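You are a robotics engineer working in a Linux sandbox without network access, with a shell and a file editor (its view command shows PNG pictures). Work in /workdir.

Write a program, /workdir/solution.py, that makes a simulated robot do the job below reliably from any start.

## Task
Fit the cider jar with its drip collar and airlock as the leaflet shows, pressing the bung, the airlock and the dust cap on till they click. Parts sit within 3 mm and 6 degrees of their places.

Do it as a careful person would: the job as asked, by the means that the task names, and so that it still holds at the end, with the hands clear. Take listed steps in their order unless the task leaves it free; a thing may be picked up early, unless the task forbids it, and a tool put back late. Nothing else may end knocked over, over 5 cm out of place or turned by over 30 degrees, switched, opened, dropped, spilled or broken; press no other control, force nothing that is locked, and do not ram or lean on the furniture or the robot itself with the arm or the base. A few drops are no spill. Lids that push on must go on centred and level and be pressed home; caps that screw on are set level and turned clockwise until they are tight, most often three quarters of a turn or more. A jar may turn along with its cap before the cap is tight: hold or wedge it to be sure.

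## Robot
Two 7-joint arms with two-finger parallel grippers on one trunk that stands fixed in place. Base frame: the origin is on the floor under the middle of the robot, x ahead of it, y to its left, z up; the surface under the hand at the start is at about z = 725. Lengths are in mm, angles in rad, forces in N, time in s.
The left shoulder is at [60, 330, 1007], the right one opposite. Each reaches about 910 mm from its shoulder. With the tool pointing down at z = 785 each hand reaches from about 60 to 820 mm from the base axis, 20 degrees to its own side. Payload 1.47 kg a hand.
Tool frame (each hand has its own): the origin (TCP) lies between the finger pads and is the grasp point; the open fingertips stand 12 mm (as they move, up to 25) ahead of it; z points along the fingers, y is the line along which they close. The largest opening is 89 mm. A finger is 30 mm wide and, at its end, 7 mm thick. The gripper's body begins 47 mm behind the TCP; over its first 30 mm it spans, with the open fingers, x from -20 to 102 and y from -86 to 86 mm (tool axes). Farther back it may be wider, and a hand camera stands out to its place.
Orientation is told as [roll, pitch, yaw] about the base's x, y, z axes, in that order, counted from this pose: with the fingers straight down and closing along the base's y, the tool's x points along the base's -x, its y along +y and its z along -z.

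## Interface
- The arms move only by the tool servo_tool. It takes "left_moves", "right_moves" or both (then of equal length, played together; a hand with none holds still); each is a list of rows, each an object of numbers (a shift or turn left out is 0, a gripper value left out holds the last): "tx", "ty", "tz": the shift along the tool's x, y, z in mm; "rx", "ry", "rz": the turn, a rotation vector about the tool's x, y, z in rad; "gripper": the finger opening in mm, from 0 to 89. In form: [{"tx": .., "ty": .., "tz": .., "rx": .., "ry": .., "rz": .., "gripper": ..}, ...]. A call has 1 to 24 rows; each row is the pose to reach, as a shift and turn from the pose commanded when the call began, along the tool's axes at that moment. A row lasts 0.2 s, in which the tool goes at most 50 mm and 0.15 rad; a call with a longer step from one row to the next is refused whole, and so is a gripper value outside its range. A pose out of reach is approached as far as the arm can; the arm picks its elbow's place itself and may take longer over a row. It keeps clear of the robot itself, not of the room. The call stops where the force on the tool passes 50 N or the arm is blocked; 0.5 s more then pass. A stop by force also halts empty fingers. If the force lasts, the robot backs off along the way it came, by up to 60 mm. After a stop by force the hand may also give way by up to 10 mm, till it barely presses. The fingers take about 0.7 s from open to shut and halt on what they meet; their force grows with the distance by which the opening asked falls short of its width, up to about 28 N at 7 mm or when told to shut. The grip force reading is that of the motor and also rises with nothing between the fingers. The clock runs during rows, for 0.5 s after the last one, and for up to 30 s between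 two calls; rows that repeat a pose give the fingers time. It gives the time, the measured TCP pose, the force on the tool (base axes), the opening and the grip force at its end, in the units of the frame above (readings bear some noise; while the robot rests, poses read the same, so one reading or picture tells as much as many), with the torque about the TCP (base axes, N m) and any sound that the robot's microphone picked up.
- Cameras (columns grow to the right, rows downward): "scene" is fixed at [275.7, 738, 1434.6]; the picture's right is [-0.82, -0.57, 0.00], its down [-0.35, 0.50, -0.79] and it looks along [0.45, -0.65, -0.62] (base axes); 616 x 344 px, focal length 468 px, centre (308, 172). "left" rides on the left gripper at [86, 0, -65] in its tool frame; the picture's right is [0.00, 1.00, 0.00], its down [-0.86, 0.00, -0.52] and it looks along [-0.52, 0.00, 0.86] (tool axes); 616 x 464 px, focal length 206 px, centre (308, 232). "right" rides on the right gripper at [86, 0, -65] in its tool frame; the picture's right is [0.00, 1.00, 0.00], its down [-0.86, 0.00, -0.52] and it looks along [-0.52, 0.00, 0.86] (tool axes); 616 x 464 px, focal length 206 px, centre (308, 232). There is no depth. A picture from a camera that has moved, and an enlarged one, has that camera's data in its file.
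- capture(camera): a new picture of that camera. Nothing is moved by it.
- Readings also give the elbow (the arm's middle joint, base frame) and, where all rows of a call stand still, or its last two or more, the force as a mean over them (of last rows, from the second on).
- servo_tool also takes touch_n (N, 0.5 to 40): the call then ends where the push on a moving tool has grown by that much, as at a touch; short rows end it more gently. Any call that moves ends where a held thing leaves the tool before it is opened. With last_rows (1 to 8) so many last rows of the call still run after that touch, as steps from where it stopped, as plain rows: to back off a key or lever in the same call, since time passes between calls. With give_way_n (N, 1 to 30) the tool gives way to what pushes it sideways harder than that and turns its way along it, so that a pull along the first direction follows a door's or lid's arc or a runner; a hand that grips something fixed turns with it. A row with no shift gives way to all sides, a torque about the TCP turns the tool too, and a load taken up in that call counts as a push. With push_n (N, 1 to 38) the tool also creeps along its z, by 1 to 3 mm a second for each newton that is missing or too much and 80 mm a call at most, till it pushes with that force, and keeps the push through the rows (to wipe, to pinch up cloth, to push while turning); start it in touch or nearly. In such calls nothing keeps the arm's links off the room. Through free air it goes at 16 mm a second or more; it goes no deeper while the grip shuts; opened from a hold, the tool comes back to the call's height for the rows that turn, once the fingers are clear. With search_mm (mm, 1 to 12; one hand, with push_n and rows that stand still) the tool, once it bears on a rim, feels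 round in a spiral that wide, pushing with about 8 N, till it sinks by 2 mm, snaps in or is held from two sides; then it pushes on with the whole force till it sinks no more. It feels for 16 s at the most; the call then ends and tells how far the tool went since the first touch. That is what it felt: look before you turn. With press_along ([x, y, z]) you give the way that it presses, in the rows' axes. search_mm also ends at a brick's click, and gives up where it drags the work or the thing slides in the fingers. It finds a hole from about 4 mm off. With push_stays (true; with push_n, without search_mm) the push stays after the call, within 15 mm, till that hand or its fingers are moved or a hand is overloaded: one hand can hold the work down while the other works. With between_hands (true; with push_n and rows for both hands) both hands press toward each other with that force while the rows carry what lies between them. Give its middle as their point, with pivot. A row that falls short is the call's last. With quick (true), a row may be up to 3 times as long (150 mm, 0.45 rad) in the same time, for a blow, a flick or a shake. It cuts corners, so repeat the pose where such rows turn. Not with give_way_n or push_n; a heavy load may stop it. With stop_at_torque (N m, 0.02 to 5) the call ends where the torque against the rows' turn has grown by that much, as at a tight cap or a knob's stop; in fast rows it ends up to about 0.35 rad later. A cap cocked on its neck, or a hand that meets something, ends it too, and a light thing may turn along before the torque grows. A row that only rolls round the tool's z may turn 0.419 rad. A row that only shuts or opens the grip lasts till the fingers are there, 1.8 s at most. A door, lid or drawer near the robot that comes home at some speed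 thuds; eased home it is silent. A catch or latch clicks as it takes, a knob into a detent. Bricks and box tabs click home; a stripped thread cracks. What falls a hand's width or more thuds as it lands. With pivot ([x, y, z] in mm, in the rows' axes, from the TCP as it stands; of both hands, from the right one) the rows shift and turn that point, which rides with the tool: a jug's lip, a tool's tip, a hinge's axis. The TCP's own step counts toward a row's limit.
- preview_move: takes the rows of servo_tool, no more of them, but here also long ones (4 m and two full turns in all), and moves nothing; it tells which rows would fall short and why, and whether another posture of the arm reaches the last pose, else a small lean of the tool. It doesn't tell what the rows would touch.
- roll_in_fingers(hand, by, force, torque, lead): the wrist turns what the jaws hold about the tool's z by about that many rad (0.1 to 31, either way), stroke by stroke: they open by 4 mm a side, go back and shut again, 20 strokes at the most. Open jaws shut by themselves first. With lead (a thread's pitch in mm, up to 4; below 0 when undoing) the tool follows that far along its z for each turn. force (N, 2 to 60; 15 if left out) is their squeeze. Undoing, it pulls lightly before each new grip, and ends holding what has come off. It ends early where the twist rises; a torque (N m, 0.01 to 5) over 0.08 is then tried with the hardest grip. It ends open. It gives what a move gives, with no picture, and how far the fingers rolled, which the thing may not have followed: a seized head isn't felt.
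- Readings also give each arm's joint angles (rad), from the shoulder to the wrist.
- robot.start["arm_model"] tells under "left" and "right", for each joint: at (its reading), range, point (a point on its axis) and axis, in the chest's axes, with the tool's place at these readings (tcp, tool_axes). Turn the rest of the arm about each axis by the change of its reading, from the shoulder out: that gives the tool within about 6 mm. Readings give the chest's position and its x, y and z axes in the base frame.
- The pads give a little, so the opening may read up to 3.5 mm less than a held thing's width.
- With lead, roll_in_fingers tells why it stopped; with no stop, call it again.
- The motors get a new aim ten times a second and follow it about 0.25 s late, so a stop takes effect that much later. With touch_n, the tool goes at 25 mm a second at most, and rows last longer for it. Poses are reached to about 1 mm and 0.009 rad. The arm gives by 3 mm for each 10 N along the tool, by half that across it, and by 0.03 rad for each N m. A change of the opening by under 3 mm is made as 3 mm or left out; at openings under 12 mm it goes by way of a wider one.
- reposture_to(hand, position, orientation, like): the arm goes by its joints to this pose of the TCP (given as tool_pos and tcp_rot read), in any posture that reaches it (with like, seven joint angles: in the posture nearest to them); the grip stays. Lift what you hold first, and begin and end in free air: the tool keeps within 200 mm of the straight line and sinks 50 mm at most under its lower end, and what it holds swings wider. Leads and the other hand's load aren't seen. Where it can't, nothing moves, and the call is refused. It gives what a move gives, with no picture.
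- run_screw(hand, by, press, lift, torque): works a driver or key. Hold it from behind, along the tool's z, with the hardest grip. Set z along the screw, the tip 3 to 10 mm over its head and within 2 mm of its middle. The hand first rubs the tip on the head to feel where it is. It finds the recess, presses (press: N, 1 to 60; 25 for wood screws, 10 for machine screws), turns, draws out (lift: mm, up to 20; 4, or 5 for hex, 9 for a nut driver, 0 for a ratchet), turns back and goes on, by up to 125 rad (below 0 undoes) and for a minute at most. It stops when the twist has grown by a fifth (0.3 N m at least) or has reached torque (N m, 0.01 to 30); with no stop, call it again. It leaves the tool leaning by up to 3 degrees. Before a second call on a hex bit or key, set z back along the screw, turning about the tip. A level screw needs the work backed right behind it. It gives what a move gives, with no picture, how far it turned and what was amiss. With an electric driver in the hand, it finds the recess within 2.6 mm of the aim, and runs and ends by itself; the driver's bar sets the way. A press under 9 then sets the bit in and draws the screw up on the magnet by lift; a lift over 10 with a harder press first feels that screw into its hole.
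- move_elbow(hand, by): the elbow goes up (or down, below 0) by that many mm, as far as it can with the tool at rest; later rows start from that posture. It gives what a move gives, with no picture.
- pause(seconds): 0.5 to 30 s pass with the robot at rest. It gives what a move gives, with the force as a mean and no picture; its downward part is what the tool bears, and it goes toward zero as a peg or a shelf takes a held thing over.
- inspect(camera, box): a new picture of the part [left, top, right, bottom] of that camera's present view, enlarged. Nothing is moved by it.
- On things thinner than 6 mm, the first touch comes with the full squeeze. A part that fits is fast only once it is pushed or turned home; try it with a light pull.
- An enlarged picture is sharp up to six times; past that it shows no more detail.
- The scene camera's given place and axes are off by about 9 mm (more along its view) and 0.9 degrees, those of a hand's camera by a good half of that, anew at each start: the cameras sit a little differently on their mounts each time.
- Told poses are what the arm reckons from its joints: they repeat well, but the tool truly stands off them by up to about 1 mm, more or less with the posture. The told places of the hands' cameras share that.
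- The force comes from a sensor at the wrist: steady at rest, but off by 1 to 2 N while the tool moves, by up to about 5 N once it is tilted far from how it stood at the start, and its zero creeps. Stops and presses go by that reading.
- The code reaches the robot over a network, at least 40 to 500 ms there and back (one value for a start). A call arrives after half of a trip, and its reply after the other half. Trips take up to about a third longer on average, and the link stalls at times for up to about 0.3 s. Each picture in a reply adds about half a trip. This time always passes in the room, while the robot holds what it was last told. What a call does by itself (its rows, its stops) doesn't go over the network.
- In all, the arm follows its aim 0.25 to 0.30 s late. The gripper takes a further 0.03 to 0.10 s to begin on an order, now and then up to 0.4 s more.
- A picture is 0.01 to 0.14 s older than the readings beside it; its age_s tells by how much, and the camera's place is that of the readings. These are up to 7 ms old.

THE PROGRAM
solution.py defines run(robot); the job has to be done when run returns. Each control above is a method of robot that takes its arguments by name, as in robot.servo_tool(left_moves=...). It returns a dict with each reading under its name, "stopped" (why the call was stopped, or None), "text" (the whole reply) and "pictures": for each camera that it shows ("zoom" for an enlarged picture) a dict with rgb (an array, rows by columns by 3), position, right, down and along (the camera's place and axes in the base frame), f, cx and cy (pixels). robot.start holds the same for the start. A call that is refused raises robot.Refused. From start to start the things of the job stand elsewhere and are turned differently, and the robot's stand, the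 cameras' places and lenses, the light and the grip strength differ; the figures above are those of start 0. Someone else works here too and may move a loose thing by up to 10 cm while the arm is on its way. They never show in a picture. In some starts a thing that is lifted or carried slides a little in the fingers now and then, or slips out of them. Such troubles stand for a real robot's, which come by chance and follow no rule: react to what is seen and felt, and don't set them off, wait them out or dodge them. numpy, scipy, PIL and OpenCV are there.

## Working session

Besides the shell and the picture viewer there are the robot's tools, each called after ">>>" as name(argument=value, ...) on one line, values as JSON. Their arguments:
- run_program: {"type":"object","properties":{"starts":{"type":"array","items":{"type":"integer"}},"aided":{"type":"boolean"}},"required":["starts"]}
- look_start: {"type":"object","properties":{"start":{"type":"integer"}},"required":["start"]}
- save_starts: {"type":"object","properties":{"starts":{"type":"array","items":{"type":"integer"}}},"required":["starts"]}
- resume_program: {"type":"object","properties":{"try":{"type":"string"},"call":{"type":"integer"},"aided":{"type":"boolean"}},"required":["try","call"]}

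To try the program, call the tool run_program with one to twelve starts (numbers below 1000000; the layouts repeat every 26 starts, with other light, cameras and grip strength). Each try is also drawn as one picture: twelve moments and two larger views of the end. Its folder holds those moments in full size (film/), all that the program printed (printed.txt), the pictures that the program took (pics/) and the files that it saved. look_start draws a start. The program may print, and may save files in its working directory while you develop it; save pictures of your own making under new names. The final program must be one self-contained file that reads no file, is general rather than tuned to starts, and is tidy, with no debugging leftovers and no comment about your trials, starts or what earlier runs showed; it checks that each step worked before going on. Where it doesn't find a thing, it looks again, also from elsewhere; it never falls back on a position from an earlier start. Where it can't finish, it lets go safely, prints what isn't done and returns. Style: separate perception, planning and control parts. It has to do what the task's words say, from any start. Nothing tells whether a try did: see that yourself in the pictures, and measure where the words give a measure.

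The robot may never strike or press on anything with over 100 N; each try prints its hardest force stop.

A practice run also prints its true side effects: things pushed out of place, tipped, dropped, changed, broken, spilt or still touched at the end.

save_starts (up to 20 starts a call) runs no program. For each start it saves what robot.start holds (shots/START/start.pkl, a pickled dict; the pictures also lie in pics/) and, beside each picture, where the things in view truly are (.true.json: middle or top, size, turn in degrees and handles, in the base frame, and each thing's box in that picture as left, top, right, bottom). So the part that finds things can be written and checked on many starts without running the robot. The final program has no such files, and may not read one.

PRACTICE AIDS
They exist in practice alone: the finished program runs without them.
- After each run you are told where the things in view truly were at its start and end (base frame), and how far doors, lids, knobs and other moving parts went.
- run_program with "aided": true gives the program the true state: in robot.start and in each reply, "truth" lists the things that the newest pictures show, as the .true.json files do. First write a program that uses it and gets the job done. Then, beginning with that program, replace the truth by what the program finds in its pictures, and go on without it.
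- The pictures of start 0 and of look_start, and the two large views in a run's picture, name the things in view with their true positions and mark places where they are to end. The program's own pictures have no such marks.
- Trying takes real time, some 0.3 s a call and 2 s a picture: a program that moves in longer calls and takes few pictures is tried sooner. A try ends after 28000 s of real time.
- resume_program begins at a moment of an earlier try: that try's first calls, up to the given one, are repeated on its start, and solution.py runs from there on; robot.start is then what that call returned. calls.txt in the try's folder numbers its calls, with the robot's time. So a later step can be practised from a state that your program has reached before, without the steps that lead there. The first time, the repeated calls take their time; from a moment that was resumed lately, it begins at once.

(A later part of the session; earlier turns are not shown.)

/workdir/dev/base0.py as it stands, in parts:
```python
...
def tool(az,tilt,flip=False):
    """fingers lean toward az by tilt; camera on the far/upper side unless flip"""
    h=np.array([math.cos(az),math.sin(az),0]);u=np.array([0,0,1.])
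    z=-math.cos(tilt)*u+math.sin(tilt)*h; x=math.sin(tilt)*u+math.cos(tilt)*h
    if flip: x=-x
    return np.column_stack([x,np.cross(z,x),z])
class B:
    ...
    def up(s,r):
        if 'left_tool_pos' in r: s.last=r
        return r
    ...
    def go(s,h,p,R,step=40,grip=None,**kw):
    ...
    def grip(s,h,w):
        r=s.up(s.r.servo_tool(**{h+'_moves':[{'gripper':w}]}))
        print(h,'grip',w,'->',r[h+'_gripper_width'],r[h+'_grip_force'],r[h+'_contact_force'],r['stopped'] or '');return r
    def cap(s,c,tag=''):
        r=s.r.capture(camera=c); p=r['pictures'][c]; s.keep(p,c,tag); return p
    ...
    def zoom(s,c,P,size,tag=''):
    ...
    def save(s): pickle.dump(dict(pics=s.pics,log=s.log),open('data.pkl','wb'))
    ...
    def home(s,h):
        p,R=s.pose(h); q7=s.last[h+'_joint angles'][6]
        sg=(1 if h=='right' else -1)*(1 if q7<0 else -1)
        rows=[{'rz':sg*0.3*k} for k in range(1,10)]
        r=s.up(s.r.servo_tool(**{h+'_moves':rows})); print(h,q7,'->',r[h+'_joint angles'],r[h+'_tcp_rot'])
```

>>> run_program(starts=[22], aided=true)

```text
start 22: the program ran to its end; ended at 83 s after 60 calls; force stops 0; side effects: none; picture: runs/004_start22/film.png
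truly, at the start (base frame, mm): cider jar middle [522.0, 83.0, 807.0], turned -107.0 degrees; drip collar middle [634.0, 339.0, 733.0], turned -73.0 degrees; float middle [744.0, 15.0, 745.0], turned 145.0 degrees; bung middle [603.0, 248.0, 742.0], turned -81.0 degrees; airlock middle [588.0, -172.0, 743.0], turned 4.0 degrees; dust cap middle [607.0, -55.0, 732.0], turned -107.0 degrees; airlock holder middle [690.0, -90.0, 739.0], turned -90.0 degrees
truly, at the end (base frame, mm): cider jar middle [522.0, 83.0, 807.0], turned -107.0 degrees; drip collar middle [634.0, 339.0, 733.0], turned -73.0 degrees; float middle [744.0, 15.0, 745.0], turned 145.0 degrees; bung middle [603.0, 248.0, 742.0], turned -81.0 degrees; airlock middle [588.0, -172.0, 743.0], turned 4.0 degrees; dust cap middle [607.0, -55.0, 732.0], turned -107.0 degrees; airlock holder middle [690.0, -90.0, 739.0], turned -90.0 degrees; leaflet middle [923.0, 375.0, 858.0], turned -94.0 degrees; perry bottle middle [970.0, -360.0, 855.0], turned -105.0 degrees
000. ] err [ 0.3 -0.1  0.1] 0.001 q [-0.654, -0.017, 1.031, 2.019, 0.304, 0.965, -1.066] el [104.9, 308.1, 1300.0] F [0.3, 0.8, 0.2] w 88.8 
left go [ 350  450 1050] err [-0.4  0.6  0.3] 0.003 q [-0.97, -0.866, 0.328, 2.525, 0.473, 1.25, -0.831] el [-34.0, 163.2, 1235.1] F [-0.2, -0.5, -0.3] w 88.8 
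right go [ 351.3 -450.9 1000. ] err [ 0.6 -1.   2.9] 0.0098 q [0.463, -1.101, -0.7, 2.637, -0.665, 1.204, 0.159] el [-143.1, -469.0, 1175.0] F [-0.5, -0.5, 5.3] w 89.2 
right go [571.45 -72.87 852.03] err [-3.45  3.87 -2.13] 0.0121 q [1.115, 0.363, -0.557, 2.215, 0.958, 0.136, -0.752] el [148.9, -210.8, 1265.0] F [0.0, 0.3, 0.0] w 88.8 
right go [519.92 -98.78 812.56] err [-0.02 -1.32  1.24] 0.0052 q [1.541, 0.48, -0.997, 2.496, 3.049, 0.719, -2.662] el [109.0, -170.9, 1254.1] F [-0.2, -0.1, 0.9] w 88.8 
right go [609.51 -54.83 858.43] err [-0.21  0.43 -1.13] 0.0031 q [1.377, 0.866, -1.138, 1.723, 0.887, 0.948, -0.105] el [152.0, -106.1, 1180.0] F [0.2, 0.1, 0.2] w 88.8 
right go [ 609.3  -54.4 1000. ] err [0.2 0.1 1.4] 0.0039 q [1.407, 0.714, -1.295, 1.531, 0.695, 1.222, 0.003] el [143.0, -138.0, 1219.1] F [0.1, 0.1, 0.3] w 88.8 
right go [ 549.88 -183.41  863.03] err [-0.38  0.21 -0.43] 0.0047 q [1.545, 0.314, -1.131, 2.398, 1.208, 0.176, -0.935] el [109.9, -220.0, 1279.1] F [0.2, 0.0, 0.6] w 88.8 
right go [ 494.62 -199.94  823.56] err [0.38 0.04 1.34] 0.006 q [1.857, 0.616, -1.37, 2.716, 3.025, 0.775, -2.417] el [59.1, -145.1, 1239.8] F [0.1, -0.2, 0.8] w 88.8 
right go [ 590.5  -172.27  869.43] err [ 0.5  -0.13 -1.83] 0.0073 q [1.438, 0.787, -1.306, 1.974, 0.899, 0.915, -0.159] el [139.0, -121.0, 1204.2] F [0.4, 0.0, -0.1] w 88.8 
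right go [ 591.  -172.4 1000. ] err [-0.5  0.1 -0.3] 0.0036 q [1.539, 0.682, -1.552, 1.803, 0.707, 1.183, -0.058] el [118.0, -145.8, 1233.9] F [0.2, 0.2, 0.2] w 88.8 
right go [708.48  -2.92 865.03] err [-0.18 -0.68 -0.53] 0.0048 q [1.147, 0.935, -0.911, 1.515, 1.152, 0.625, -0.653] el [202.9, -115.2, 1155.0] F [0.3, -0.2, 0.1] w 88.8 
right go [656.97 -28.89 825.56] err [-0.57  0.19  0.24] 0.0047 q [1.377, 0.925, -0.96, 1.916, 2.819, 0.536, -2.136] el [151.0, -91.0, 1158.9] F [0.2, -0.2, 0.8] w 88.8 
right go [746.51  15.17 871.43] err [-2.61 -0.57 -1.43] 0.0346 q [0.714, 1.243, -0.808, 0.579, 0.709, 1.258, 0.232] el [302.6, -170.0, 1067.0] F [0.3, 0.4, 0.2] w 88.8 
right go [ 743.9   14.6 1000. ] err [ -1.8  -0.9 -98.2] 0.0 q [0.637, 1.243, -0.724, 0.426, 0.62, 1.349, 0.284] el [313.9, -184.8, 1064.1] F [0.1, 0.0, 0.4] w 88.8
```

```bash
cd /workdir; head -19 runs/004_start22/printed.txt | cut -c1-200; cat > dev/mont.py <<'E'
import sys,pickle,cv2,numpy as np
def mont(ims,cols,out,scale=1.0):
    H=max(i.shape[0] for i in ims);W=max(i.shape[1] for i in ims)
    ims=[cv2.copyMakeBorder(i,0,H-i.shape[0],0,W-i.shape[1],0) for i in ims]
    while len(ims)%cols: ims.append(ims[0]*0)
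    a=np.vstack([np.hstack(ims[i:i+cols]) for i in range(0,len(ims),cols)])
    if scale!=1: a=cv2.resize(a,None,fx=scale,fy=scale,interpolation=cv2.INTER_AREA)
    cv2.imwrite(out,a)
if __name__=='__main__':
    D=pickle.load(open(sys.argv[1],'rb'))['pics']
    if len(sys.argv)<3:
        for i,p in enumerate(D): print(i,p['cam'],p['tag'],p['f'])
    else:
        idx=eval(sys.argv[2]); ims=[]
        for i in idx:
            im=np.ascontiguousarray(D[i]['rgb'][:,:,::-1]).copy(); cv2.putText(im,f"{i} {D[i]['tag']}",(5,20),0,0.6,(0,255,255),2); ims.append(im)
        mont(ims,int(sys.argv[3]),'dev/a.png',float(sys.argv[4]) if len(sys.argv)>4 else 1)
E
python3 dev/mont.py runs/004_start22/data.pkl | tr '\n' ';'; python3 dev/mont.py runs/004_start22/data.pkl "[0,1,2,4,5,6,8,10,12,17,18,19,21,22,23,25,26,27]" 6 0.5
```

```text
left -2.67 -> [0.379, -0.246, 0.031, 2.077, 0.01, 1.311, -0.035] [0.002, 0.0, 2.7]
right -2.44 -> [1.012, -0.279, -0.51, 1.988, -0.138, 1.403, 0.106] [0.002, -0.003, -2.705]
right go [ 350 -450 1050] err [ 0.9 -0.5 -0.9] 0.0071 q [0.496, -1.086, -0.628, 2.512, -0.585, 1.316, 0.145] el [-135.8, -471.0, 1181.1] F [0.1, 0.4, 0.3] w 88.8 
left go [ 431.9  165.8 1000. ] err [ 0.1  0.1 -0.6] 0.002 q [0.377, -0.229, 0.035, 2.187, 0.01, 1.185, -0.038] el [45.1, 334.0, 1304.0] F [0.0, 0.2, -0.3] w 88.8 
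left go [594.17 338.38 833.03] err [0.13 0.22 0.77] 0.0068 q [0.026, 0.243, -0.016, 2.44, 0.15, -0.084, -0.117] el [180.9, 328.0, 1279.0] F [-0.7, -0.9, -0.9] w 88.8 
left go [544.92 365.03 787.6 ] err [ 0.28 -0.63  0.5 ] 0.0039 q [-0.771, 0.902, 0.354, 2.55, -0.644, -1.222, -0.421] el [259.2, 499.0, 1149.9] F [-1.1, -1.1, -1.9] w 88.8 
left go [648.09 348.97 839.28] err [-0.69  1.23 -0.38] 0.0045 q [0.236, 0.555, -0.323, 1.691, 0.213, 0.932, 0.445] el [255.0, 300.0, 1229.9] F [0.1, 0.1, 0.0] w 88.8 
left go [ 647.4  350.2 1000. ] err [-0.4 -0.3 -0.7] 0.001 q [0.232, 0.412, -0.346, 1.429, 0.143, 1.326, 0.494] el [222.2, 310.2, 1256.2] F [0.0, -0.2, -0.3] w 88.8 
left go [563.61 253.95 842.03] err [ 0.09  0.35 -0.23] 0.0027 q [0.206, 0.157, -0.028, 2.527, 0.148, -0.079, -0.122] el [156.1, 311.0, 1287.8] F [-0.4, -0.4, -0.6] w 88.8 
left go [519.43 288.36 796.6 ] err [0.97 0.24 1.3 ] 0.002 q [-0.705, 0.878, 0.407, 2.646, -0.66, -1.229, -0.487] el [269.2, 480.2, 1156.9] F [-0.8, -0.6, -1.7] w 88.8 
left go [618.54 255.51 848.28] err [-0.64  0.09 -0.78] 0.0043 q [0.443, 0.463, -0.353, 1.813, 0.195, 0.899, 0.452] el [226.0, 271.1, 1247.0] F [0.1, 0.1, -0.4] w 88.8 
left go [ 617.9  255.6 1000. ] err [ 0.3 -0.4 -0.3] 0.002 q [0.445, 0.316, -0.372, 1.566, 0.115, 1.279, 0.506] el [192.0, 288.1, 1270.1] F [0.1, -0.2, -0.3] w 88.8 
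left go [486.87 101.78 990.03] err [-0.27  0.62  1.27] 0.0048 q [0.721, -0.288, -0.234, 2.48, -0.141, 0.407, 0.105] el [42.2, 362.0, 1302.0] F [-0.2, 0.2, -0.6] w 88.8 
left go [435.76 129.11 935.06] err [0.24 0.29 0.04] 0.0043 q [0.166, 0.269, 0.33, 2.985, 0.016, -1.395, -0.089] el [181.0, 293.0, 1276.0] F [-1.1, -0.1, -1.8] w 88.8 
left go [539.16  84.88 996.28] err [ 0.24 -0.68  0.32] 0.0075 q [-0.311, 0.312, 0.908, 1.695, -0.258, 1.253, 0.764] el [188.0, 328.0, 1275.9] F [-0.3, 0.2, 0.1] w 88.8 
left go [517.88  97.34 996.63] err [0.32 0.16 0.17] 0.003 q [-0.654, -0.012, 1.033, 2.025, 0.3, 0.956, -1.066] el [105.9, 308.1, 1300.0] F [0.1, 0.8, 0.2] w 88.8 
left go [ 518.2   97.5 1000. ] err [ 0.3 -0.1  0.1] 0.001 q [-0.654, -0.017, 1.031, 2.019, 0.304, 0.965, -1.066] el [104.9, 308.1, 1300.0] F [0.3, 0.8, 0.2] w 88.8 
left go [ 350  450 1050] err [-0.4  0.6  0.3] 0.003 q [-0.97, -0.866, 0.328, 2.525, 0.473, 1.25, -0.831] el [-34.0, 163.2, 1235.1] F [-0.2, -0.5, -0.3] w 88.8 
right go [ 351.3 -450.9 1000. ] err [ 0.6 -1.   2.9] 0.0098 q [0.463, -1.101, -0.7, 2.637, -0.665, 1.204, 0.159] el [-143.1, -469.0, 1175.0] F [-0.5, -0.5, 5.3] w 89.2 
0 left drip collar 1329.6;1 left drip collar 1329.6;2 left drip collar 1311.4;3 left drip collar 206.3;4 left bung 1329.6;5 left bung 1329.6;6 left bung 1329.6;7 left bung 206.3;8 left cider jar 1329.6;9 left jar 206.3;10 left cider jar 1329.6;11 left jar 206.3;12 left cider jar 1329.6;13 left jar 206.3;14 left cider jar 1329.6;15 left jar 206.3;16 scene  469.6;17 right dust cap 1679.5;18 right dust cap 1709.5;19 right dust cap 1679.5;20 right dust cap 206.3;21 right airlock 1018.4;22 right airlock 1018.4;23 right airlock 1018.4;24 right airlock 206.3;25 right float 1679.5;26 right float 1709.5;27 right float 1709.5;28 right float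 206.3;
```

View /workdir/dev/a.png

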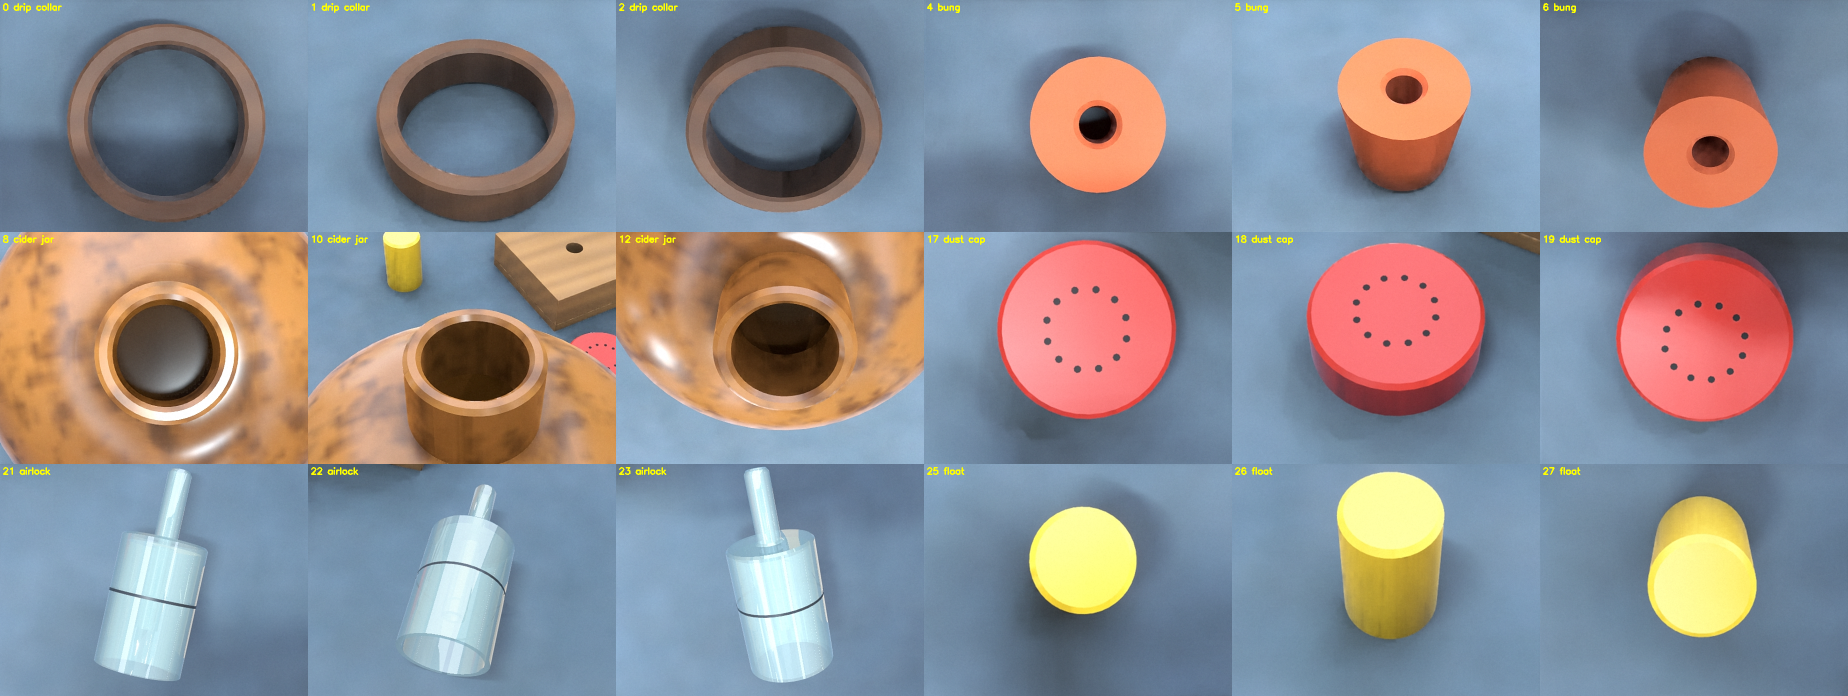

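```bash
cd /workdir; python3 dev/mont.py runs/004_start22/data.pkl "[3,9,11,16,20,28]" 3 1
```

```text
(no output)
```

View /workdir/dev/a.png

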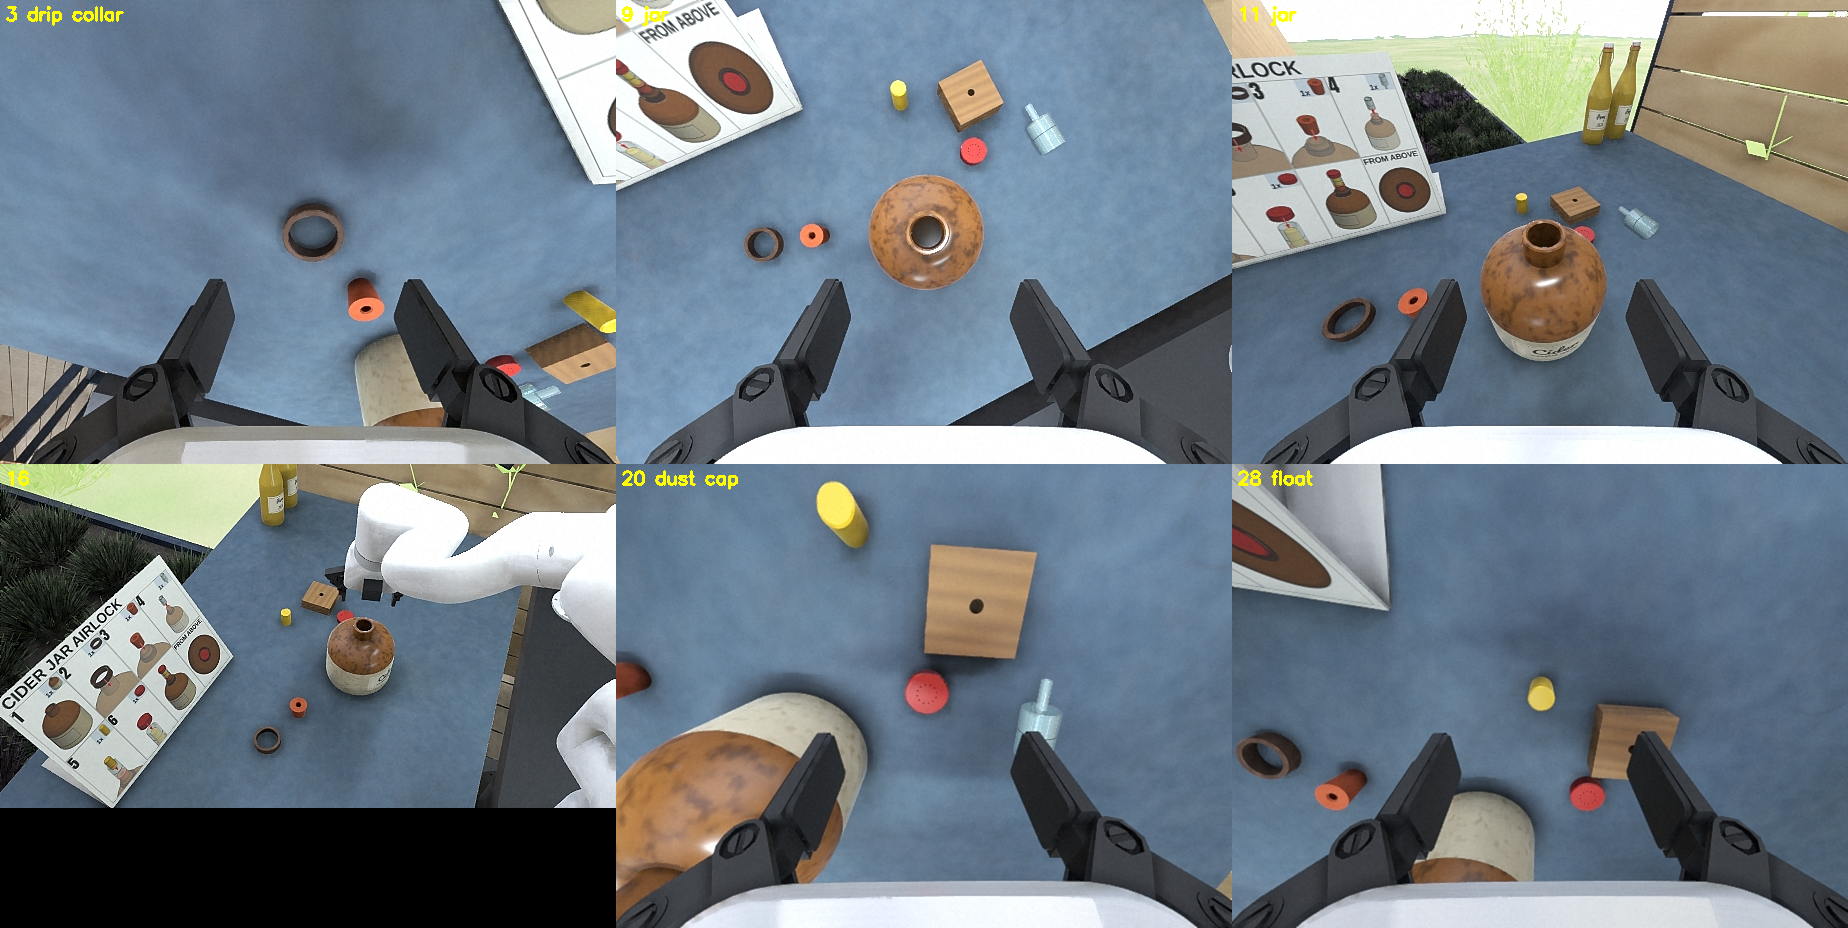

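View /workdir/runs/004_start22/film.png

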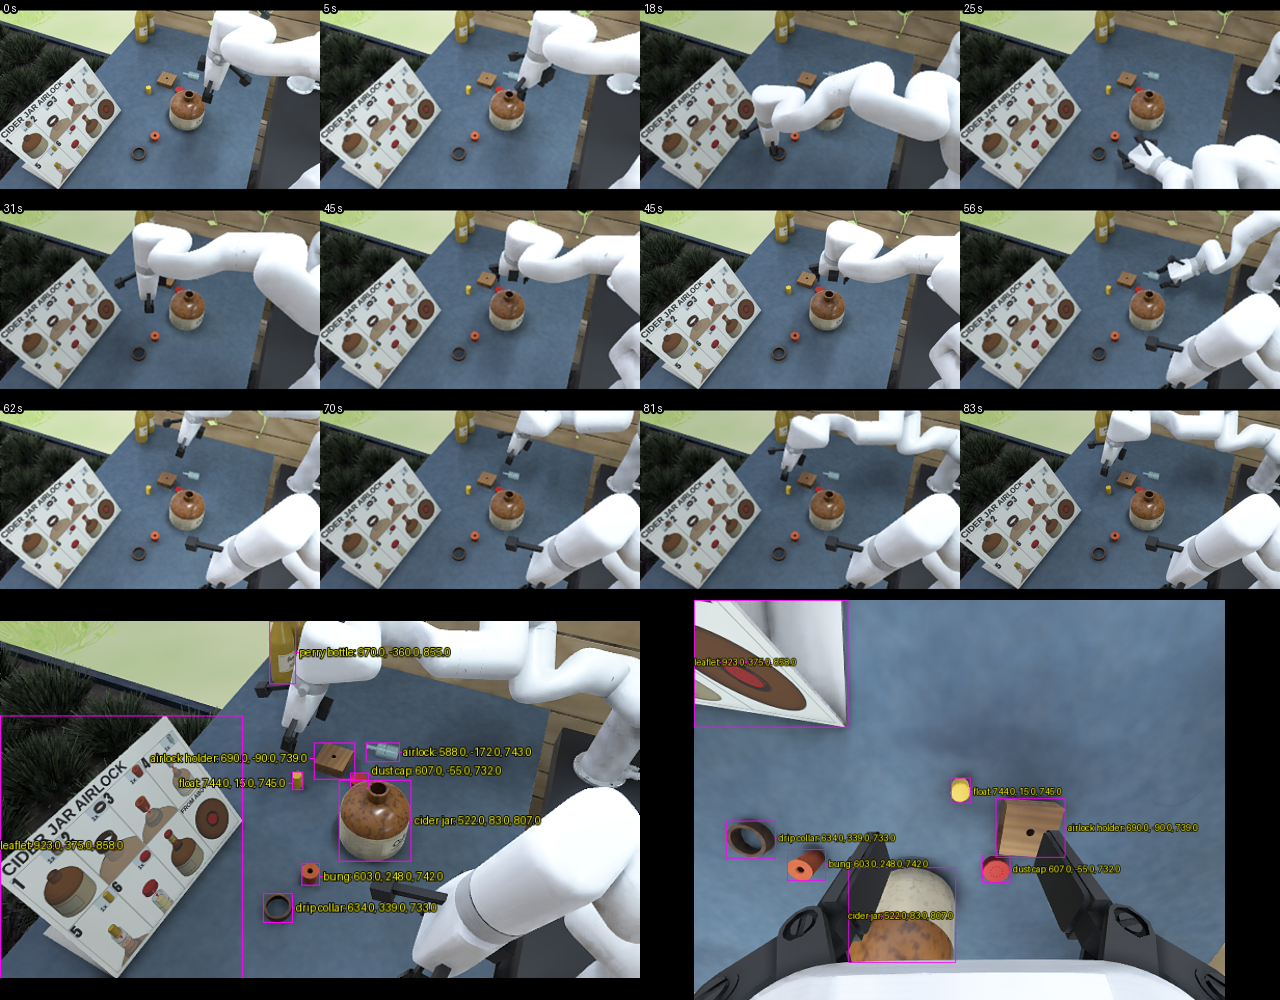

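```bash
cd /workdir; cat > dev/m1.py <<'E'
import pickle,cv2,numpy as np
from scipy.ndimage import map_coordinates,gaussian_filter
from scipy.optimize import minimize
from scipy.signal import find_peaks
D=pickle.load(open('runs/004_start22/data.pkl','rb'))['pics']
for i,c,r0,Rr in [(0,(332,245),195,29),(4,(347,248),136,18.5),(8,(335,243),143,22),(17,(325,195),178,22),(25,(318,190),107,12.5)]:
    im=gaussian_filter(D[i]['rgb'].astype(float),(1,1,0))
    th=np.linspace(0,2*np.pi,180,endpoint=False)
    def prof(c,rs):
        X=c[0]+rs[:,None]*np.cos(th);Y=c[1]+rs[:,None]*np.sin(th)
        v=np.stack([map_coordinates(im[...,k],[Y,X],order=1,mode='nearest') for k in range(3)],-1)
        return np.linalg.norm(np.gradient(v,axis=0),axis=-1).mean(1)
    res=minimize(lambda p:-prof(p[:2],p[2]+np.array([-.5,0,.5]))[1],[*c,r0],method='Nelder-Mead',options=dict(initial_simplex=np.array([*c,r0])+np.vstack([np.zeros(3),np.eye(3)*2])))
    rs=np.arange(5,230,.5);p=prof(res.x[:2],rs)
    pk,_=find_peaks(p,prominence=0.25)
    print(D[i]['tag'],res.x.round(1),'dist',round(D[i]['f']*Rr/res.x[2],1),[(round(rs[k]*Rr/res.x[2],2),round(p[k],1)) for k in pk])
E
python3 dev/m1.py | sed 's/np.float64//g';python3 dev/mont.py runs/004_start22/data.pkl "[8,10,21,22,5,1]" 3 1
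```

```text
drip collar [332.  245.8 198.5] dist 194.3 [((4.6), (0.7)), ((21.48), (3.7)), ((22.94), (7.3)), ((24.11), (6.5)), ((28.13), (5.4)), ((29.01), (7.9)), ((30.61), (1.0))]
bung [347.5 248.8 136.1] dist 180.8 [((1.56), (1.4)), ((5.17), (31.6)), ((6.66), (7.1)), ((18.49), (23.8))]
cider jar [332.1 241.5 144.2] dist 202.9 [((11.83), (3.5)), ((14.27), (4.4)), ((14.88), (3.5)), ((16.48), (24.9)), ((18.08), (21.6)), ((20.75), (18.3)), ((21.97), (15.8)), ((22.89), (2.5)), ((30.14), (1.4)), ((32.73), (1.4))]
dust cap [324.9 194.7 178.6] dist 206.9 [((9.3), (7.1)), ((10.84), (6.7)), ((20.88), (14.7)), ((21.99), (18.8))]
float [317.4 192.4 107.3] dist 195.6 [((11.06), (4.8)), ((12.52), (32.9))]
```

View /workdir/dev/a.png

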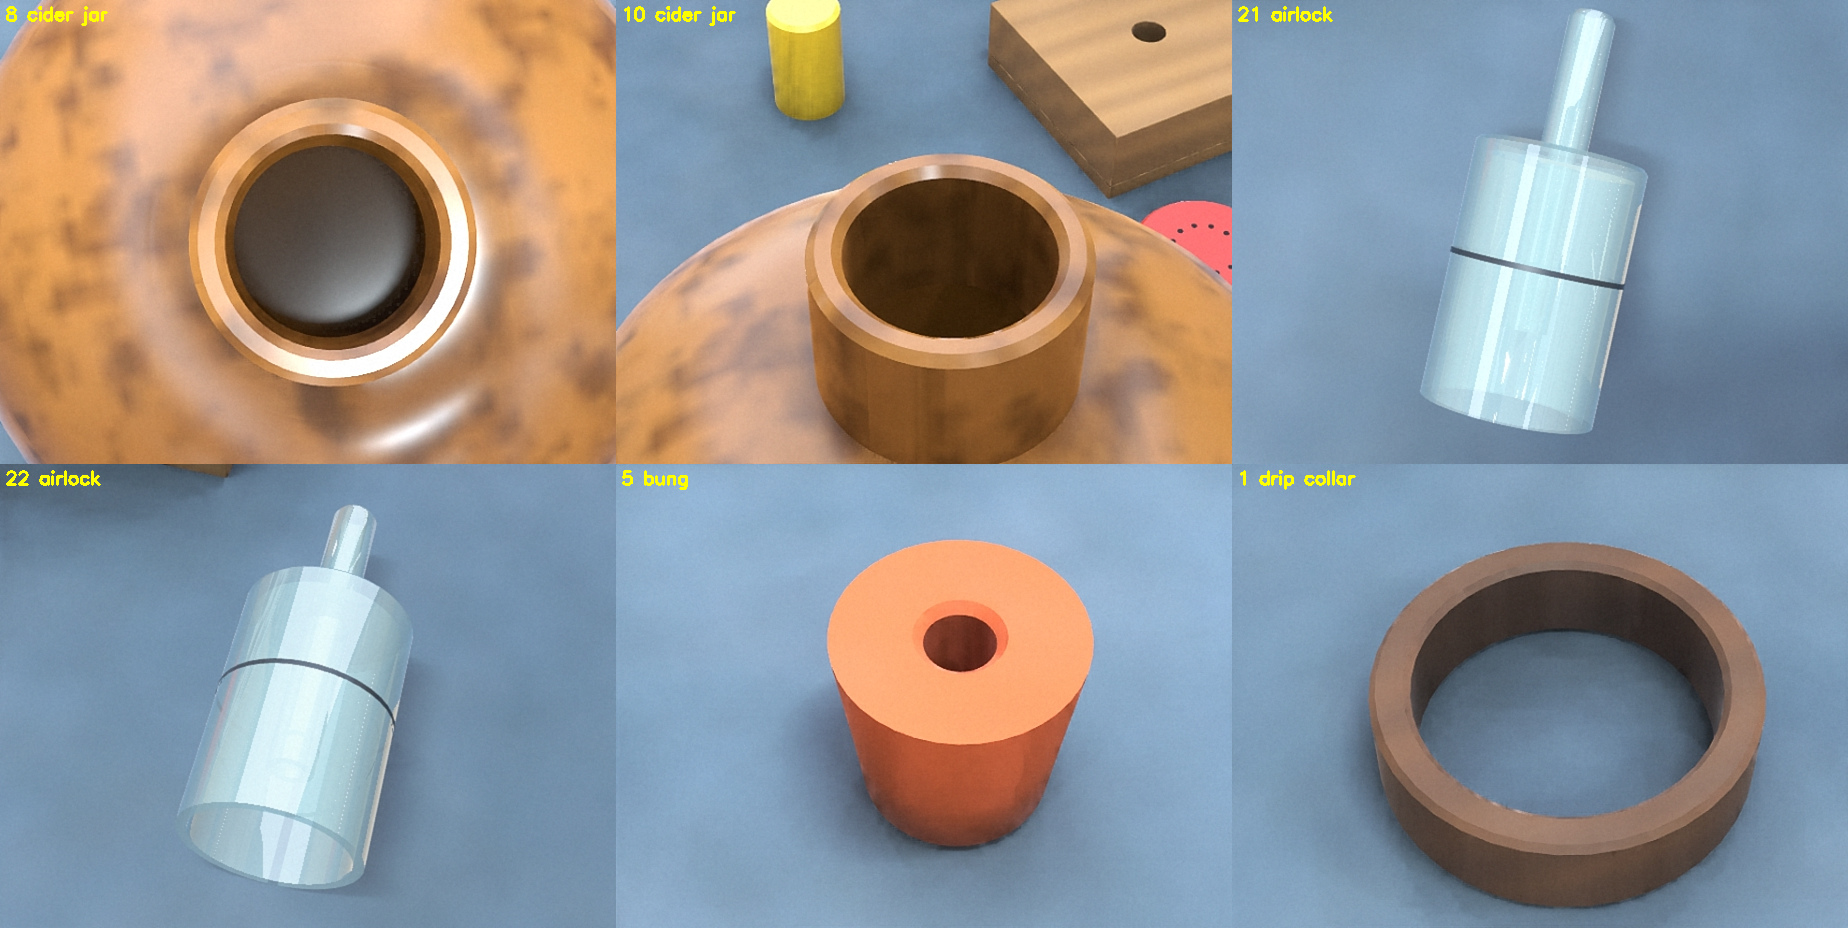

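```bash
cd /workdir; cat > dev/ba.py <<'E'
import pickle,cv2,numpy as np,sys
from scipy.ndimage import map_coordinates,gaussian_filter
from scipy.optimize import least_squares
from scipy.spatial.transform import Rotation as Ro
np.set_printoptions(precision=2,suppress=True,linewidth=170)
DOWN=np.diag([-1.,1,-1])
D=pickle.load(open('runs/004_start22/data.pkl','rb'))['pics']
P=dict(lx=0,ly=0,lz=0,la=0,lb=0,lc=0,rx=0,ry=0,rz=0,ra=0,rb=0,rc=0,lf=0,rf=0,
 jx=522,jy=83,cx=634,cy=339,bx=603,by=248,dx=607,dy=-55,fx=744,fy=15,ax=588,ay=-172,aa=4,
 cR=29,ci=23,cc=1,cd=1.1,cH=16,bR=18.5,bb=14.5,bh=5.1,bc=1.5,bH=34,jR=22,ji=16.4,jc=1.2,jd=1.5,jH=165,dR=22,dc=1.1,dH=14,fR=12.5,fc=1.4,fH=40,
 aR=18.5,aS=30,ar=5,aL=51,aW=2,aH=85,ac=1,z0=725)
def prof(n,p):
    g=p.__getitem__
    if n=='drip collar': return [(p['ci'],0,1),(p['cR'],0,1),(p['cR'],p['cH']-p['cc'],1),(p['cR']-p['cc'],p['cH'],1),(p['ci']+p['cd'],p['cH'],1),(p['ci'],p['cH']-p['cd'],1)]
    if n=='bung': return [(p['bh'],0,0),(p['bb'],0,1),(p['bR'],p['bH'],1),(p['bh']+p['bc'],p['bH'],1),(p['bh'],p['bH']-p['bc'],1)]
    if n=='cider jar': return [(p['ji'],138,0),(p['jR'],138,0),(p['jR'],p['jH']-p['jc'],1),(p['jR']-p['jc'],p['jH'],1),(p['ji']+p['jd'],p['jH'],1),(p['ji'],p['jH']-p['jd'],1)]
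    if n=='dust cap': return [(0,0,0),(p['dR'],0,1),(p['dR'],p['dH']-p['dc'],1),(p['dR']-p['dc'],p['dH'],1),(0,p['dH'],0)]
    if n=='float': return [(0,0,0),(p['fR'],0,1),(p['fR'],p['fH']-p['fc'],1),(p['fR']-p['fc'],p['fH'],1),(0,p['fH'],0)]
    if n=='airlock': return [(0,0,0),(p['ar']-p['ac'],0,1),(p['ar'],p['ac']*2,0),(p['ar'],p['aS'],0),(p['aR'],p['aS'],1),(p['aR'],p['aL'],2),(p['aR'],p['aH'],1),(p['aR']-p['aW'],p['aH'],1),(p['aR']-p['aW'],40,0),(0,40,0)]
def pose(n,p):
    k={'drip collar':'c','bung':'b','cider jar':'j','dust cap':'d','float':'f','airlock':'a'}[n]
    o=np.array([p[k+'x'],p[k+'y'],p['z0']],float)
    if k!='a': return o,np.array([0,0,1.])
    a=-np.array([np.cos(np.radians(p['aa'])),np.sin(np.radians(p['aa'])),0])
    return o+[0,0,p['aR']]-42.5*a,a
def cam(pic,p):
    k=pic['cam'][0]; A=np.array([pic['right'],pic['down'],pic['along']])
    t=np.array([p[k+'x'],p[k+'y'],p[k+'z']]);w=np.radians([p[k+'a'],p[k+'b'],p[k+'c']])
    return pic['position']+A.T@t,Ro.from_rotvec(w).as_matrix().T@A,pic['f']*(1+p[k+'f']/100)
def proj(c,pic,X):
    Y=(X-c[0])@c[1].T; return Y[:,:2]/Y[:,2:]*c[2]+[pic['cx']-.5,pic['cy']-.5]
def edges(pic,p):
    c=cam(pic,p);o,a=pose(pic['tag'],p);pr=prof(pic['tag'],p)
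    d=c[0]-o;zc=d@a;e=d-zc*a;rho=np.linalg.norm(e);e/=rho;g=np.cross(a,e)
    X=[];T=[];K=[]
    th=np.linspace(0,2*np.pi,72,endpoint=False)[:,None]
    e0=np.cross(a,[0.3,1,0.1]);e0/=np.linalg.norm(e0);g0=np.cross(a,e0)
    for i,(r,z,k) in enumerate(pr):
        if k: X.append(o+z*a+r*(np.cos(th)*e0+np.sin(th)*g0));T.append(-np.sin(th)*e0+np.cos(th)*g0);K+= [k]*72
        r1,z1,_=pr[(i+1)%len(pr)]
        if z1-z>5 and r>0:
            nr,nz=z1-z,r-r1; cs=(nr*r-nz*(zc-z))/(nr*rho); ok=abs(cs)<0.98; cs=np.clip(cs,-1,1)
            for sg in(1,-1):
                u=cs*e+sg*np.sqrt(1-cs*cs)*g; t=np.linspace(.1,.9,16)[:,None]
                X.append(o+(z+t*(z1-z))*a+(r+t*(r1-r))*u);T.append(np.tile((z1-z)*a+(r1-r)*u,(16,1)));K+=[int(ok)]*16
    return c,np.vstack(X),np.vstack(T),np.array(K),o,a,pr
def visible(c,X,o,a,pr):
    m=np.zeros((1800,400),np.uint8);cv2.fillPoly(m,[np.round(np.array(pr)[:,:2]*10).astype(np.int32)+[0,10]],1);m=cv2.erode(m,np.ones((3,3)))
    d=c[0]-X;d/=np.linalg.norm(d,axis=1)[:,None]
    Q=X[:,None]+d[:,None]*np.arange(.5,90,.5)[None,:,None]-o;z=Q@a;r=np.sqrt(np.maximum((Q*Q).sum(-1)-z*z,0))
    return ~m[np.clip(z*10+10.5,0,1799).astype(int),np.clip(r*10+.5,0,399).astype(int)].any(1)
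pics=[d for d in D if d['f']>500 and d['cam']!='scene']
for d in pics: d['im']=gaussian_filter(d['rgb'].astype(np.float32),(1,1,0))
def samp(im,U): return np.stack([map_coordinates(im[...,k],[U[...,1],U[...,0]],order=1,mode='nearest') for k in range(3)],-1)
def assoc(pic,p,w,shift):
    c,X,T,K,o,a,pr=edges(pic,p);U=proj(c,pic,X);N=proj(c,pic,X+T/np.linalg.norm(T,axis=1)[:,None]*.1)-U;N=N[:,::-1]*[1,-1];N/=np.linalg.norm(N,axis=1)[:,None]+1e-9
    ok=visible(c,X,o,a,pr)&(K>0)&(U>3).all(1)&(U<[612,460]).all(1);I=np.where(ok)[0];U=U[I];N=N[I];K=K[I]
    if shift:
        gy,gx=np.gradient(gaussian_filter(pic['im'],(1,1,0)),axis=(0,1));best=(-1,)
        for s in np.arange(.95,1.051,.01):
            sh=np.mgrid[-shift:shift+1:2,-shift:shift+1:2].reshape(2,-1).T
            V=np.round((U-U.mean(0))*s+U.mean(0)+sh[:,None]).astype(int);x=np.clip(V[...,0],0,615);y=np.clip(V[...,1],0,463)
            m=np.linalg.norm(gx[y,x]*N[:,:1]+gy[y,x]*N[:,1:],axis=-1);sc=(m/(m+5)).mean(1);j=sc.argmax()
            if sc[j]>best[0]: best=(sc[j],s,sh[j])
        U=(U-U.mean(0))*best[1]+U.mean(0)+best[2]
    t=np.arange(-w,w+.1,.25);v=samp(pic['im'],U[:,None]+N[:,None]*t[None,:,None]);m=np.linalg.norm(np.gradient(v,axis=1),axis=-1)*4
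    m[K==2]=(v.sum(-1).max(1,keepdims=True)-v.sum(-1))[K==2]/10
    j=m.argmax(1);good=(j>0)&(j<len(t)-1)&(m.max(1)>1.5)
    return I[good],(U+N*t[j][:,None])[good],N[good]
keys=list(P)
def solve(free,A,pri):
    def res(x):
        p=dict(P);p.update(zip(free,x));r=[]
        for k,(pic,(I,V,N)) in enumerate(zip(pics,A)):
            c,X=edges(pic,p)[:2]
            c=(c[0]+x[len(free)+3*k:len(free)+3*k+3],c[1],c[2])
            r.append(((proj(c,pic,X[I])-V)*N).sum(1)*0.5)
        return np.concatenate(r+[x[len(free):]/0.3,[(p[k]-v)/s for k,(v,s) in pri.items()]])
    s=least_squares(res,[P[k] for k in free]+[0]*3*len(pics),loss='soft_l1',max_nfev=8)
    P.update(zip(free,s.x)); off=s.x[len(free):].reshape(-1,3)
    print('rms',np.sqrt(np.mean(s.fun**2))*2,'off',np.sqrt((off**2).mean(0)));return off
pri={k:(0,3) for k in 'lx ly lz rx ry rz'.split()};pri.update({k:(0,.4) for k in 'la lb lc ra rb rc'.split()})
pri.update({k:(P[k],.3) for k in 'jx jy cx cy bx by dx dy fx fy ax ay cH bH jH dH fH aH'.split()});pri.update({k:(P[k],.15) for k in 'cR bR dR fR aR z0'.split()});pri.update(lf=(0,1),rf=(0,1))
pos0=[d['position'].copy() for d in pics]
for it in range(5):
    A=[assoc(d,P,3,50 if it==0 else 8 if it<3 else 0) for d in pics]
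    for d,q in zip(pics,pos0): d['position']=q
    off=solve(keys[:27] if it==0 else keys,A,pri)
    for d,q,o in zip(pics,pos0,off): d['position']=q+o
print({k:round(float(v),2) for k,v in P.items()});print(off.T)
ims=[]
for d in pics:
    im=d['rgb'][:,:,::-1].copy();c,X,T,K,o,a,pr=edges(d,P);ok=visible(c,X,o,a,pr)&(K>0)
    for u in proj(c,d,X[ok]): cv2.circle(im,tuple(np.round(u).astype(int)),1,(0,255,0),-1)
    ims.append(im)
sys.path.insert(0,'dev');from mont import mont
mont([ims[i] for i in (1,4,7,14,15,18)],3,'dev/a.png');pickle.dump(P,open('dev/ba22.pkl','wb'))
E
time python3 dev/ba.py
```

```text
rms 9.169407143222072 off [0.03 0.02 0.01]
rms 2.737244586741226 off [0.05 0.1  0.04]
rms 1.148365908976691 off [0.11 0.25 0.06]
rms 0.7354871599981992 off [0.17 0.32 0.21]
rms 0.6215488374255109 off [0.16 0.3  0.18]
{'lx': -2.86, 'ly': -0.46, 'lz': -0.1, 'la': 0.29, 'lb': -0.15, 'lc': -0.14, 'rx': -2.53, 'ry': 4.87, 'rz': 1.54, 'ra': -0.31, 'rb': 0.03, 'rc': 0.15, 'lf': 0.19, 'rf': 0.9, 'jx': 522.11, 'jy': 82.95, 'cx': 634.02, 'cy': 339.05, 'bx': 602.93, 'by': 247.33, 'dx': 607.26, 'dy': -55.43, 'fx': 744.2, 'fy': 15.24, 'ax': 588.32, 'ay': -172.05, 'aa': 3.95, 'cR': 29.02, 'ci': 22.97, 'cc': 1.0, 'cd': 1.0, 'cH': 15.4, 'bR': 18.69, 'bb': 14.39, 'bh': 5.23, 'bc': 1.52, 'bH': 33.86, 'jR': 21.95, 'ji': 16.4, 'jc': 1.5, 'jd': 1.51, 'jH': 165.1, 'dR': 22.05, 'dc': 1.2, 'dH': 14.04, 'fR': 12.58, 'fc': 1.52, 'fH': 39.91, 'aR': 18.58, 'aS': 30.77, 'ar': 5.08, 'aL': 51.08, 'aW': 2.33, 'aH': 84.93, 'ac': 1.14, 'z0': 725.27}
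[[ 0.04 -0.16  0.09  0.04  0.05 -0.09 -0.13 -0.1   0.01  0.17 -0.06  0.04 -0.24  0.01  0.08 -0.45  0.2  -0.15 -0.22]
 [-0.03 -0.37  0.37 -0.12 -0.1   0.45  0.02 -0.27  0.23  0.03  0.33 -0.11 -0.01  0.21 -0.24  0.09  0.05 -0.78  0.52]
 [ 0.09 -0.26 -0.06 -0.01 -0.1   0.1   0.07 -0.13  0.01  0.01  0.16  0.23 -0.32  0.07  0.34 -0.29 -0.03 -0.28  0.09]]
real	0m35.521s
user	0m39.158s
sys	0m0.800s
```

View /workdir/dev/a.png

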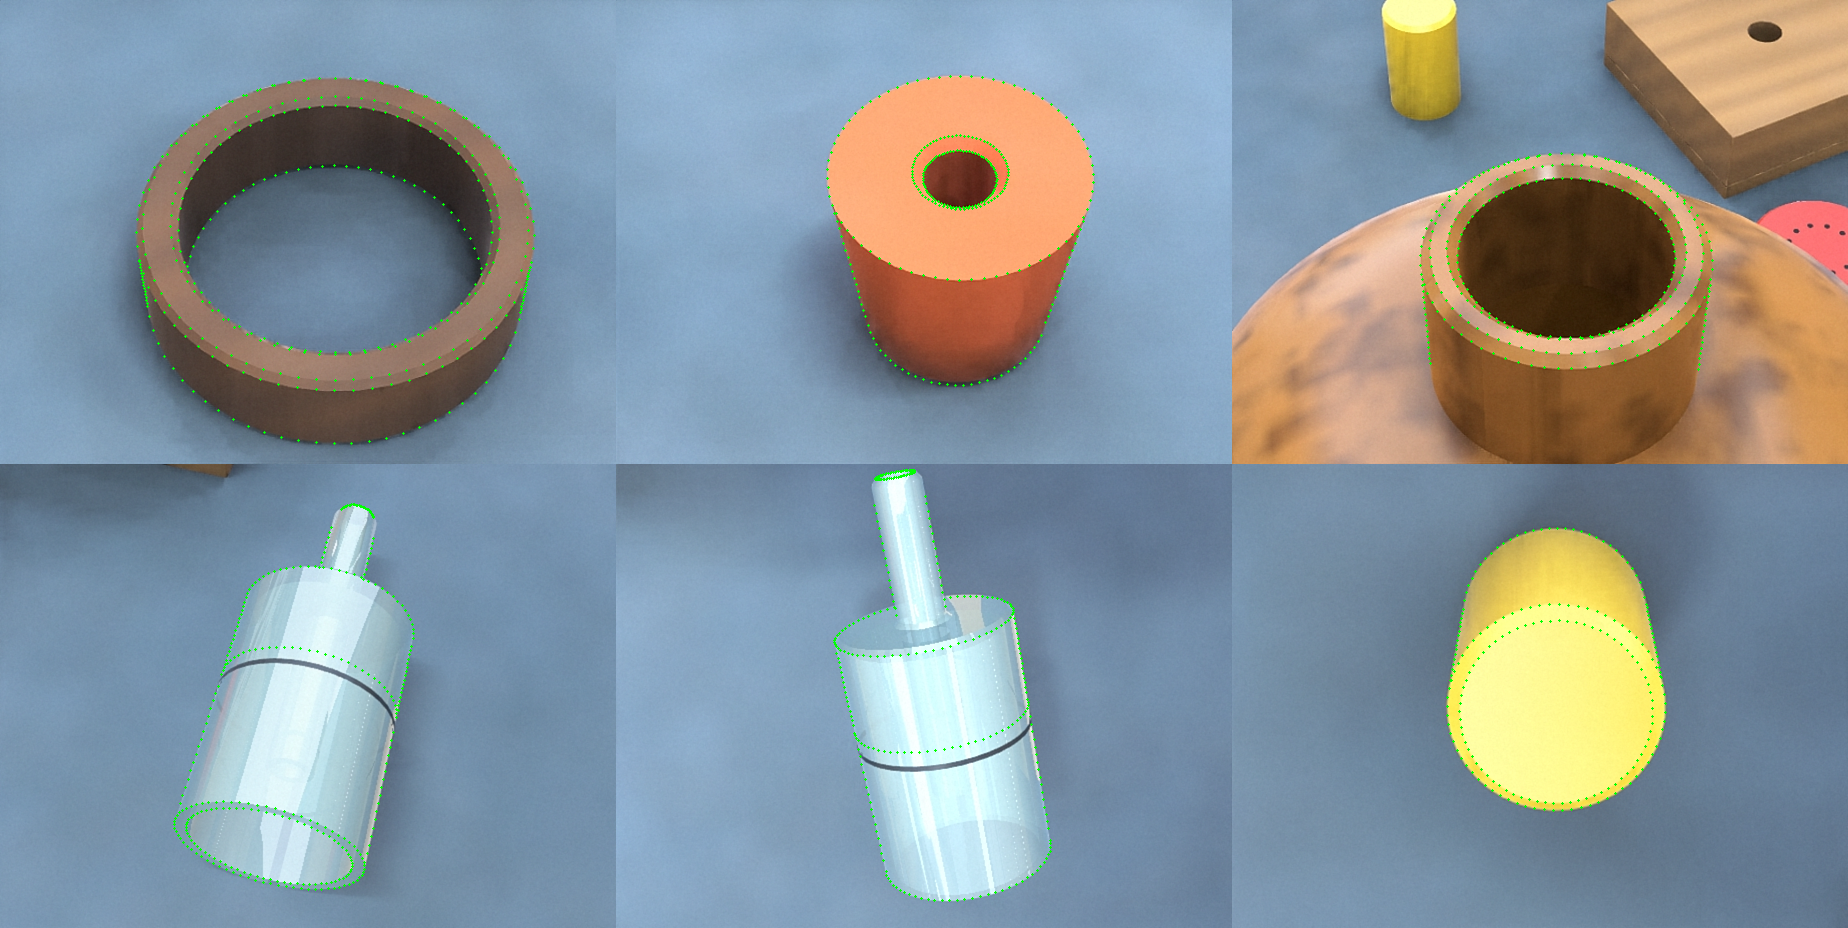

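```bash
cd /workdir; sed -i 's/aL=51/aL=54.5/' dev/ba.py; python3 dev/ba.py | tail -4 | head -1
cat dev/base0.py > solution.py; cat >> solution.py <<'E'
def run(robot):
    b=B(robot)
    b.home('left'); b.home('right')
    def still(h): b.up(robot.servo_tool(**{h+'_moves':[{},{},{}]}))
    b.go('right',[450,-330,950],tool(0,0.6));b.go('left',[450,400,950],tool(0,0.6))
    for h in ('left','right'):
        for w in (89,58,37,15):
            b.grip(h,w); still(h)
            p,R=b.pose(h)
            if w==89:
                for s in (1,-1): b.zoom(h,p+R@[0,s*48,-2],52,'fing%d'%w)
            else: b.zoom(h,p+R@[0,0,5],max(60,w*0.95+15),'fing%d'%w)
        b.grip(h,89)
    b.go('right',[720,-240,860],tool(0.1,0.8)); still('right'); b.cap('scene','arm')
    def aim(h,c,P,roll=0):
        a=np.array(P,float)-c;a/=np.linalg.norm(a);R=tool(math.atan2(a[1],a[0]),math.acos(-a[2])+0.5425)
        b.go(h,np.array(c)-R@[86,0,-65],R);still(h); b.cap(h,'arm')
    aim('left',[560,120,1150],[540,-250,950])
    b.go('right',[720,-240,900],tool(0.1,1.3)); still('right'); b.cap('left','arm');b.cap('scene','arm')
    b.go('right',[640,-200,900],tool(0.1,0.0)); still('right'); b.cap('left','arm');b.cap('scene','arm')
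    b.grip('right',37)
    b.go('right',[600,-200,950],tool(1.2,0.5)); still('right'); b.cap('left','arm');b.cap('scene','arm')
    b.save()
E
```

```text
{'lx': -2.64, 'ly': -0.45, 'lz': -0.0, 'la': 0.29, 'lb': -0.18, 'lc': -0.13, 'rx': -1.94, 'ry': 3.61, 'rz': 0.53, 'ra': -0.55, 'rb': -0.08, 'rc': 0.09, 'lf': 0.05, 'rf': 0.9, 'jx': 522.05, 'jy': 82.88, 'cx': 634.03, 'cy': 338.96, 'bx': 602.93, 'by': 247.22, 'dx': 607.69, 'dy': -55.49, 'fx': 744.65, 'fy': 15.16, 'ax': 588.39, 'ay': -172.19, 'aa': 4.02, 'cR': 29.04, 'ci': 22.99, 'cc': 0.99, 'cd': 1.01, 'cH': 15.41, 'bR': 18.73, 'bb': 14.46, 'bh': 5.24, 'bc': 1.52, 'bH': 33.75, 'jR': 21.98, 'ji': 16.42, 'jc': 1.5, 'jd': 1.51, 'jH': 165.08, 'dR': 22.14, 'dc': 1.2, 'dH': 14.13, 'fR': 12.62, 'fc': 1.52, 'fH': 40.37, 'aR': 18.67, 'aS': 30.23, 'ar': 5.1, 'aL': 54.16, 'aW': 2.27, 'aH': 84.79, 'ac': 1.06, 'z0': 725.23}
```

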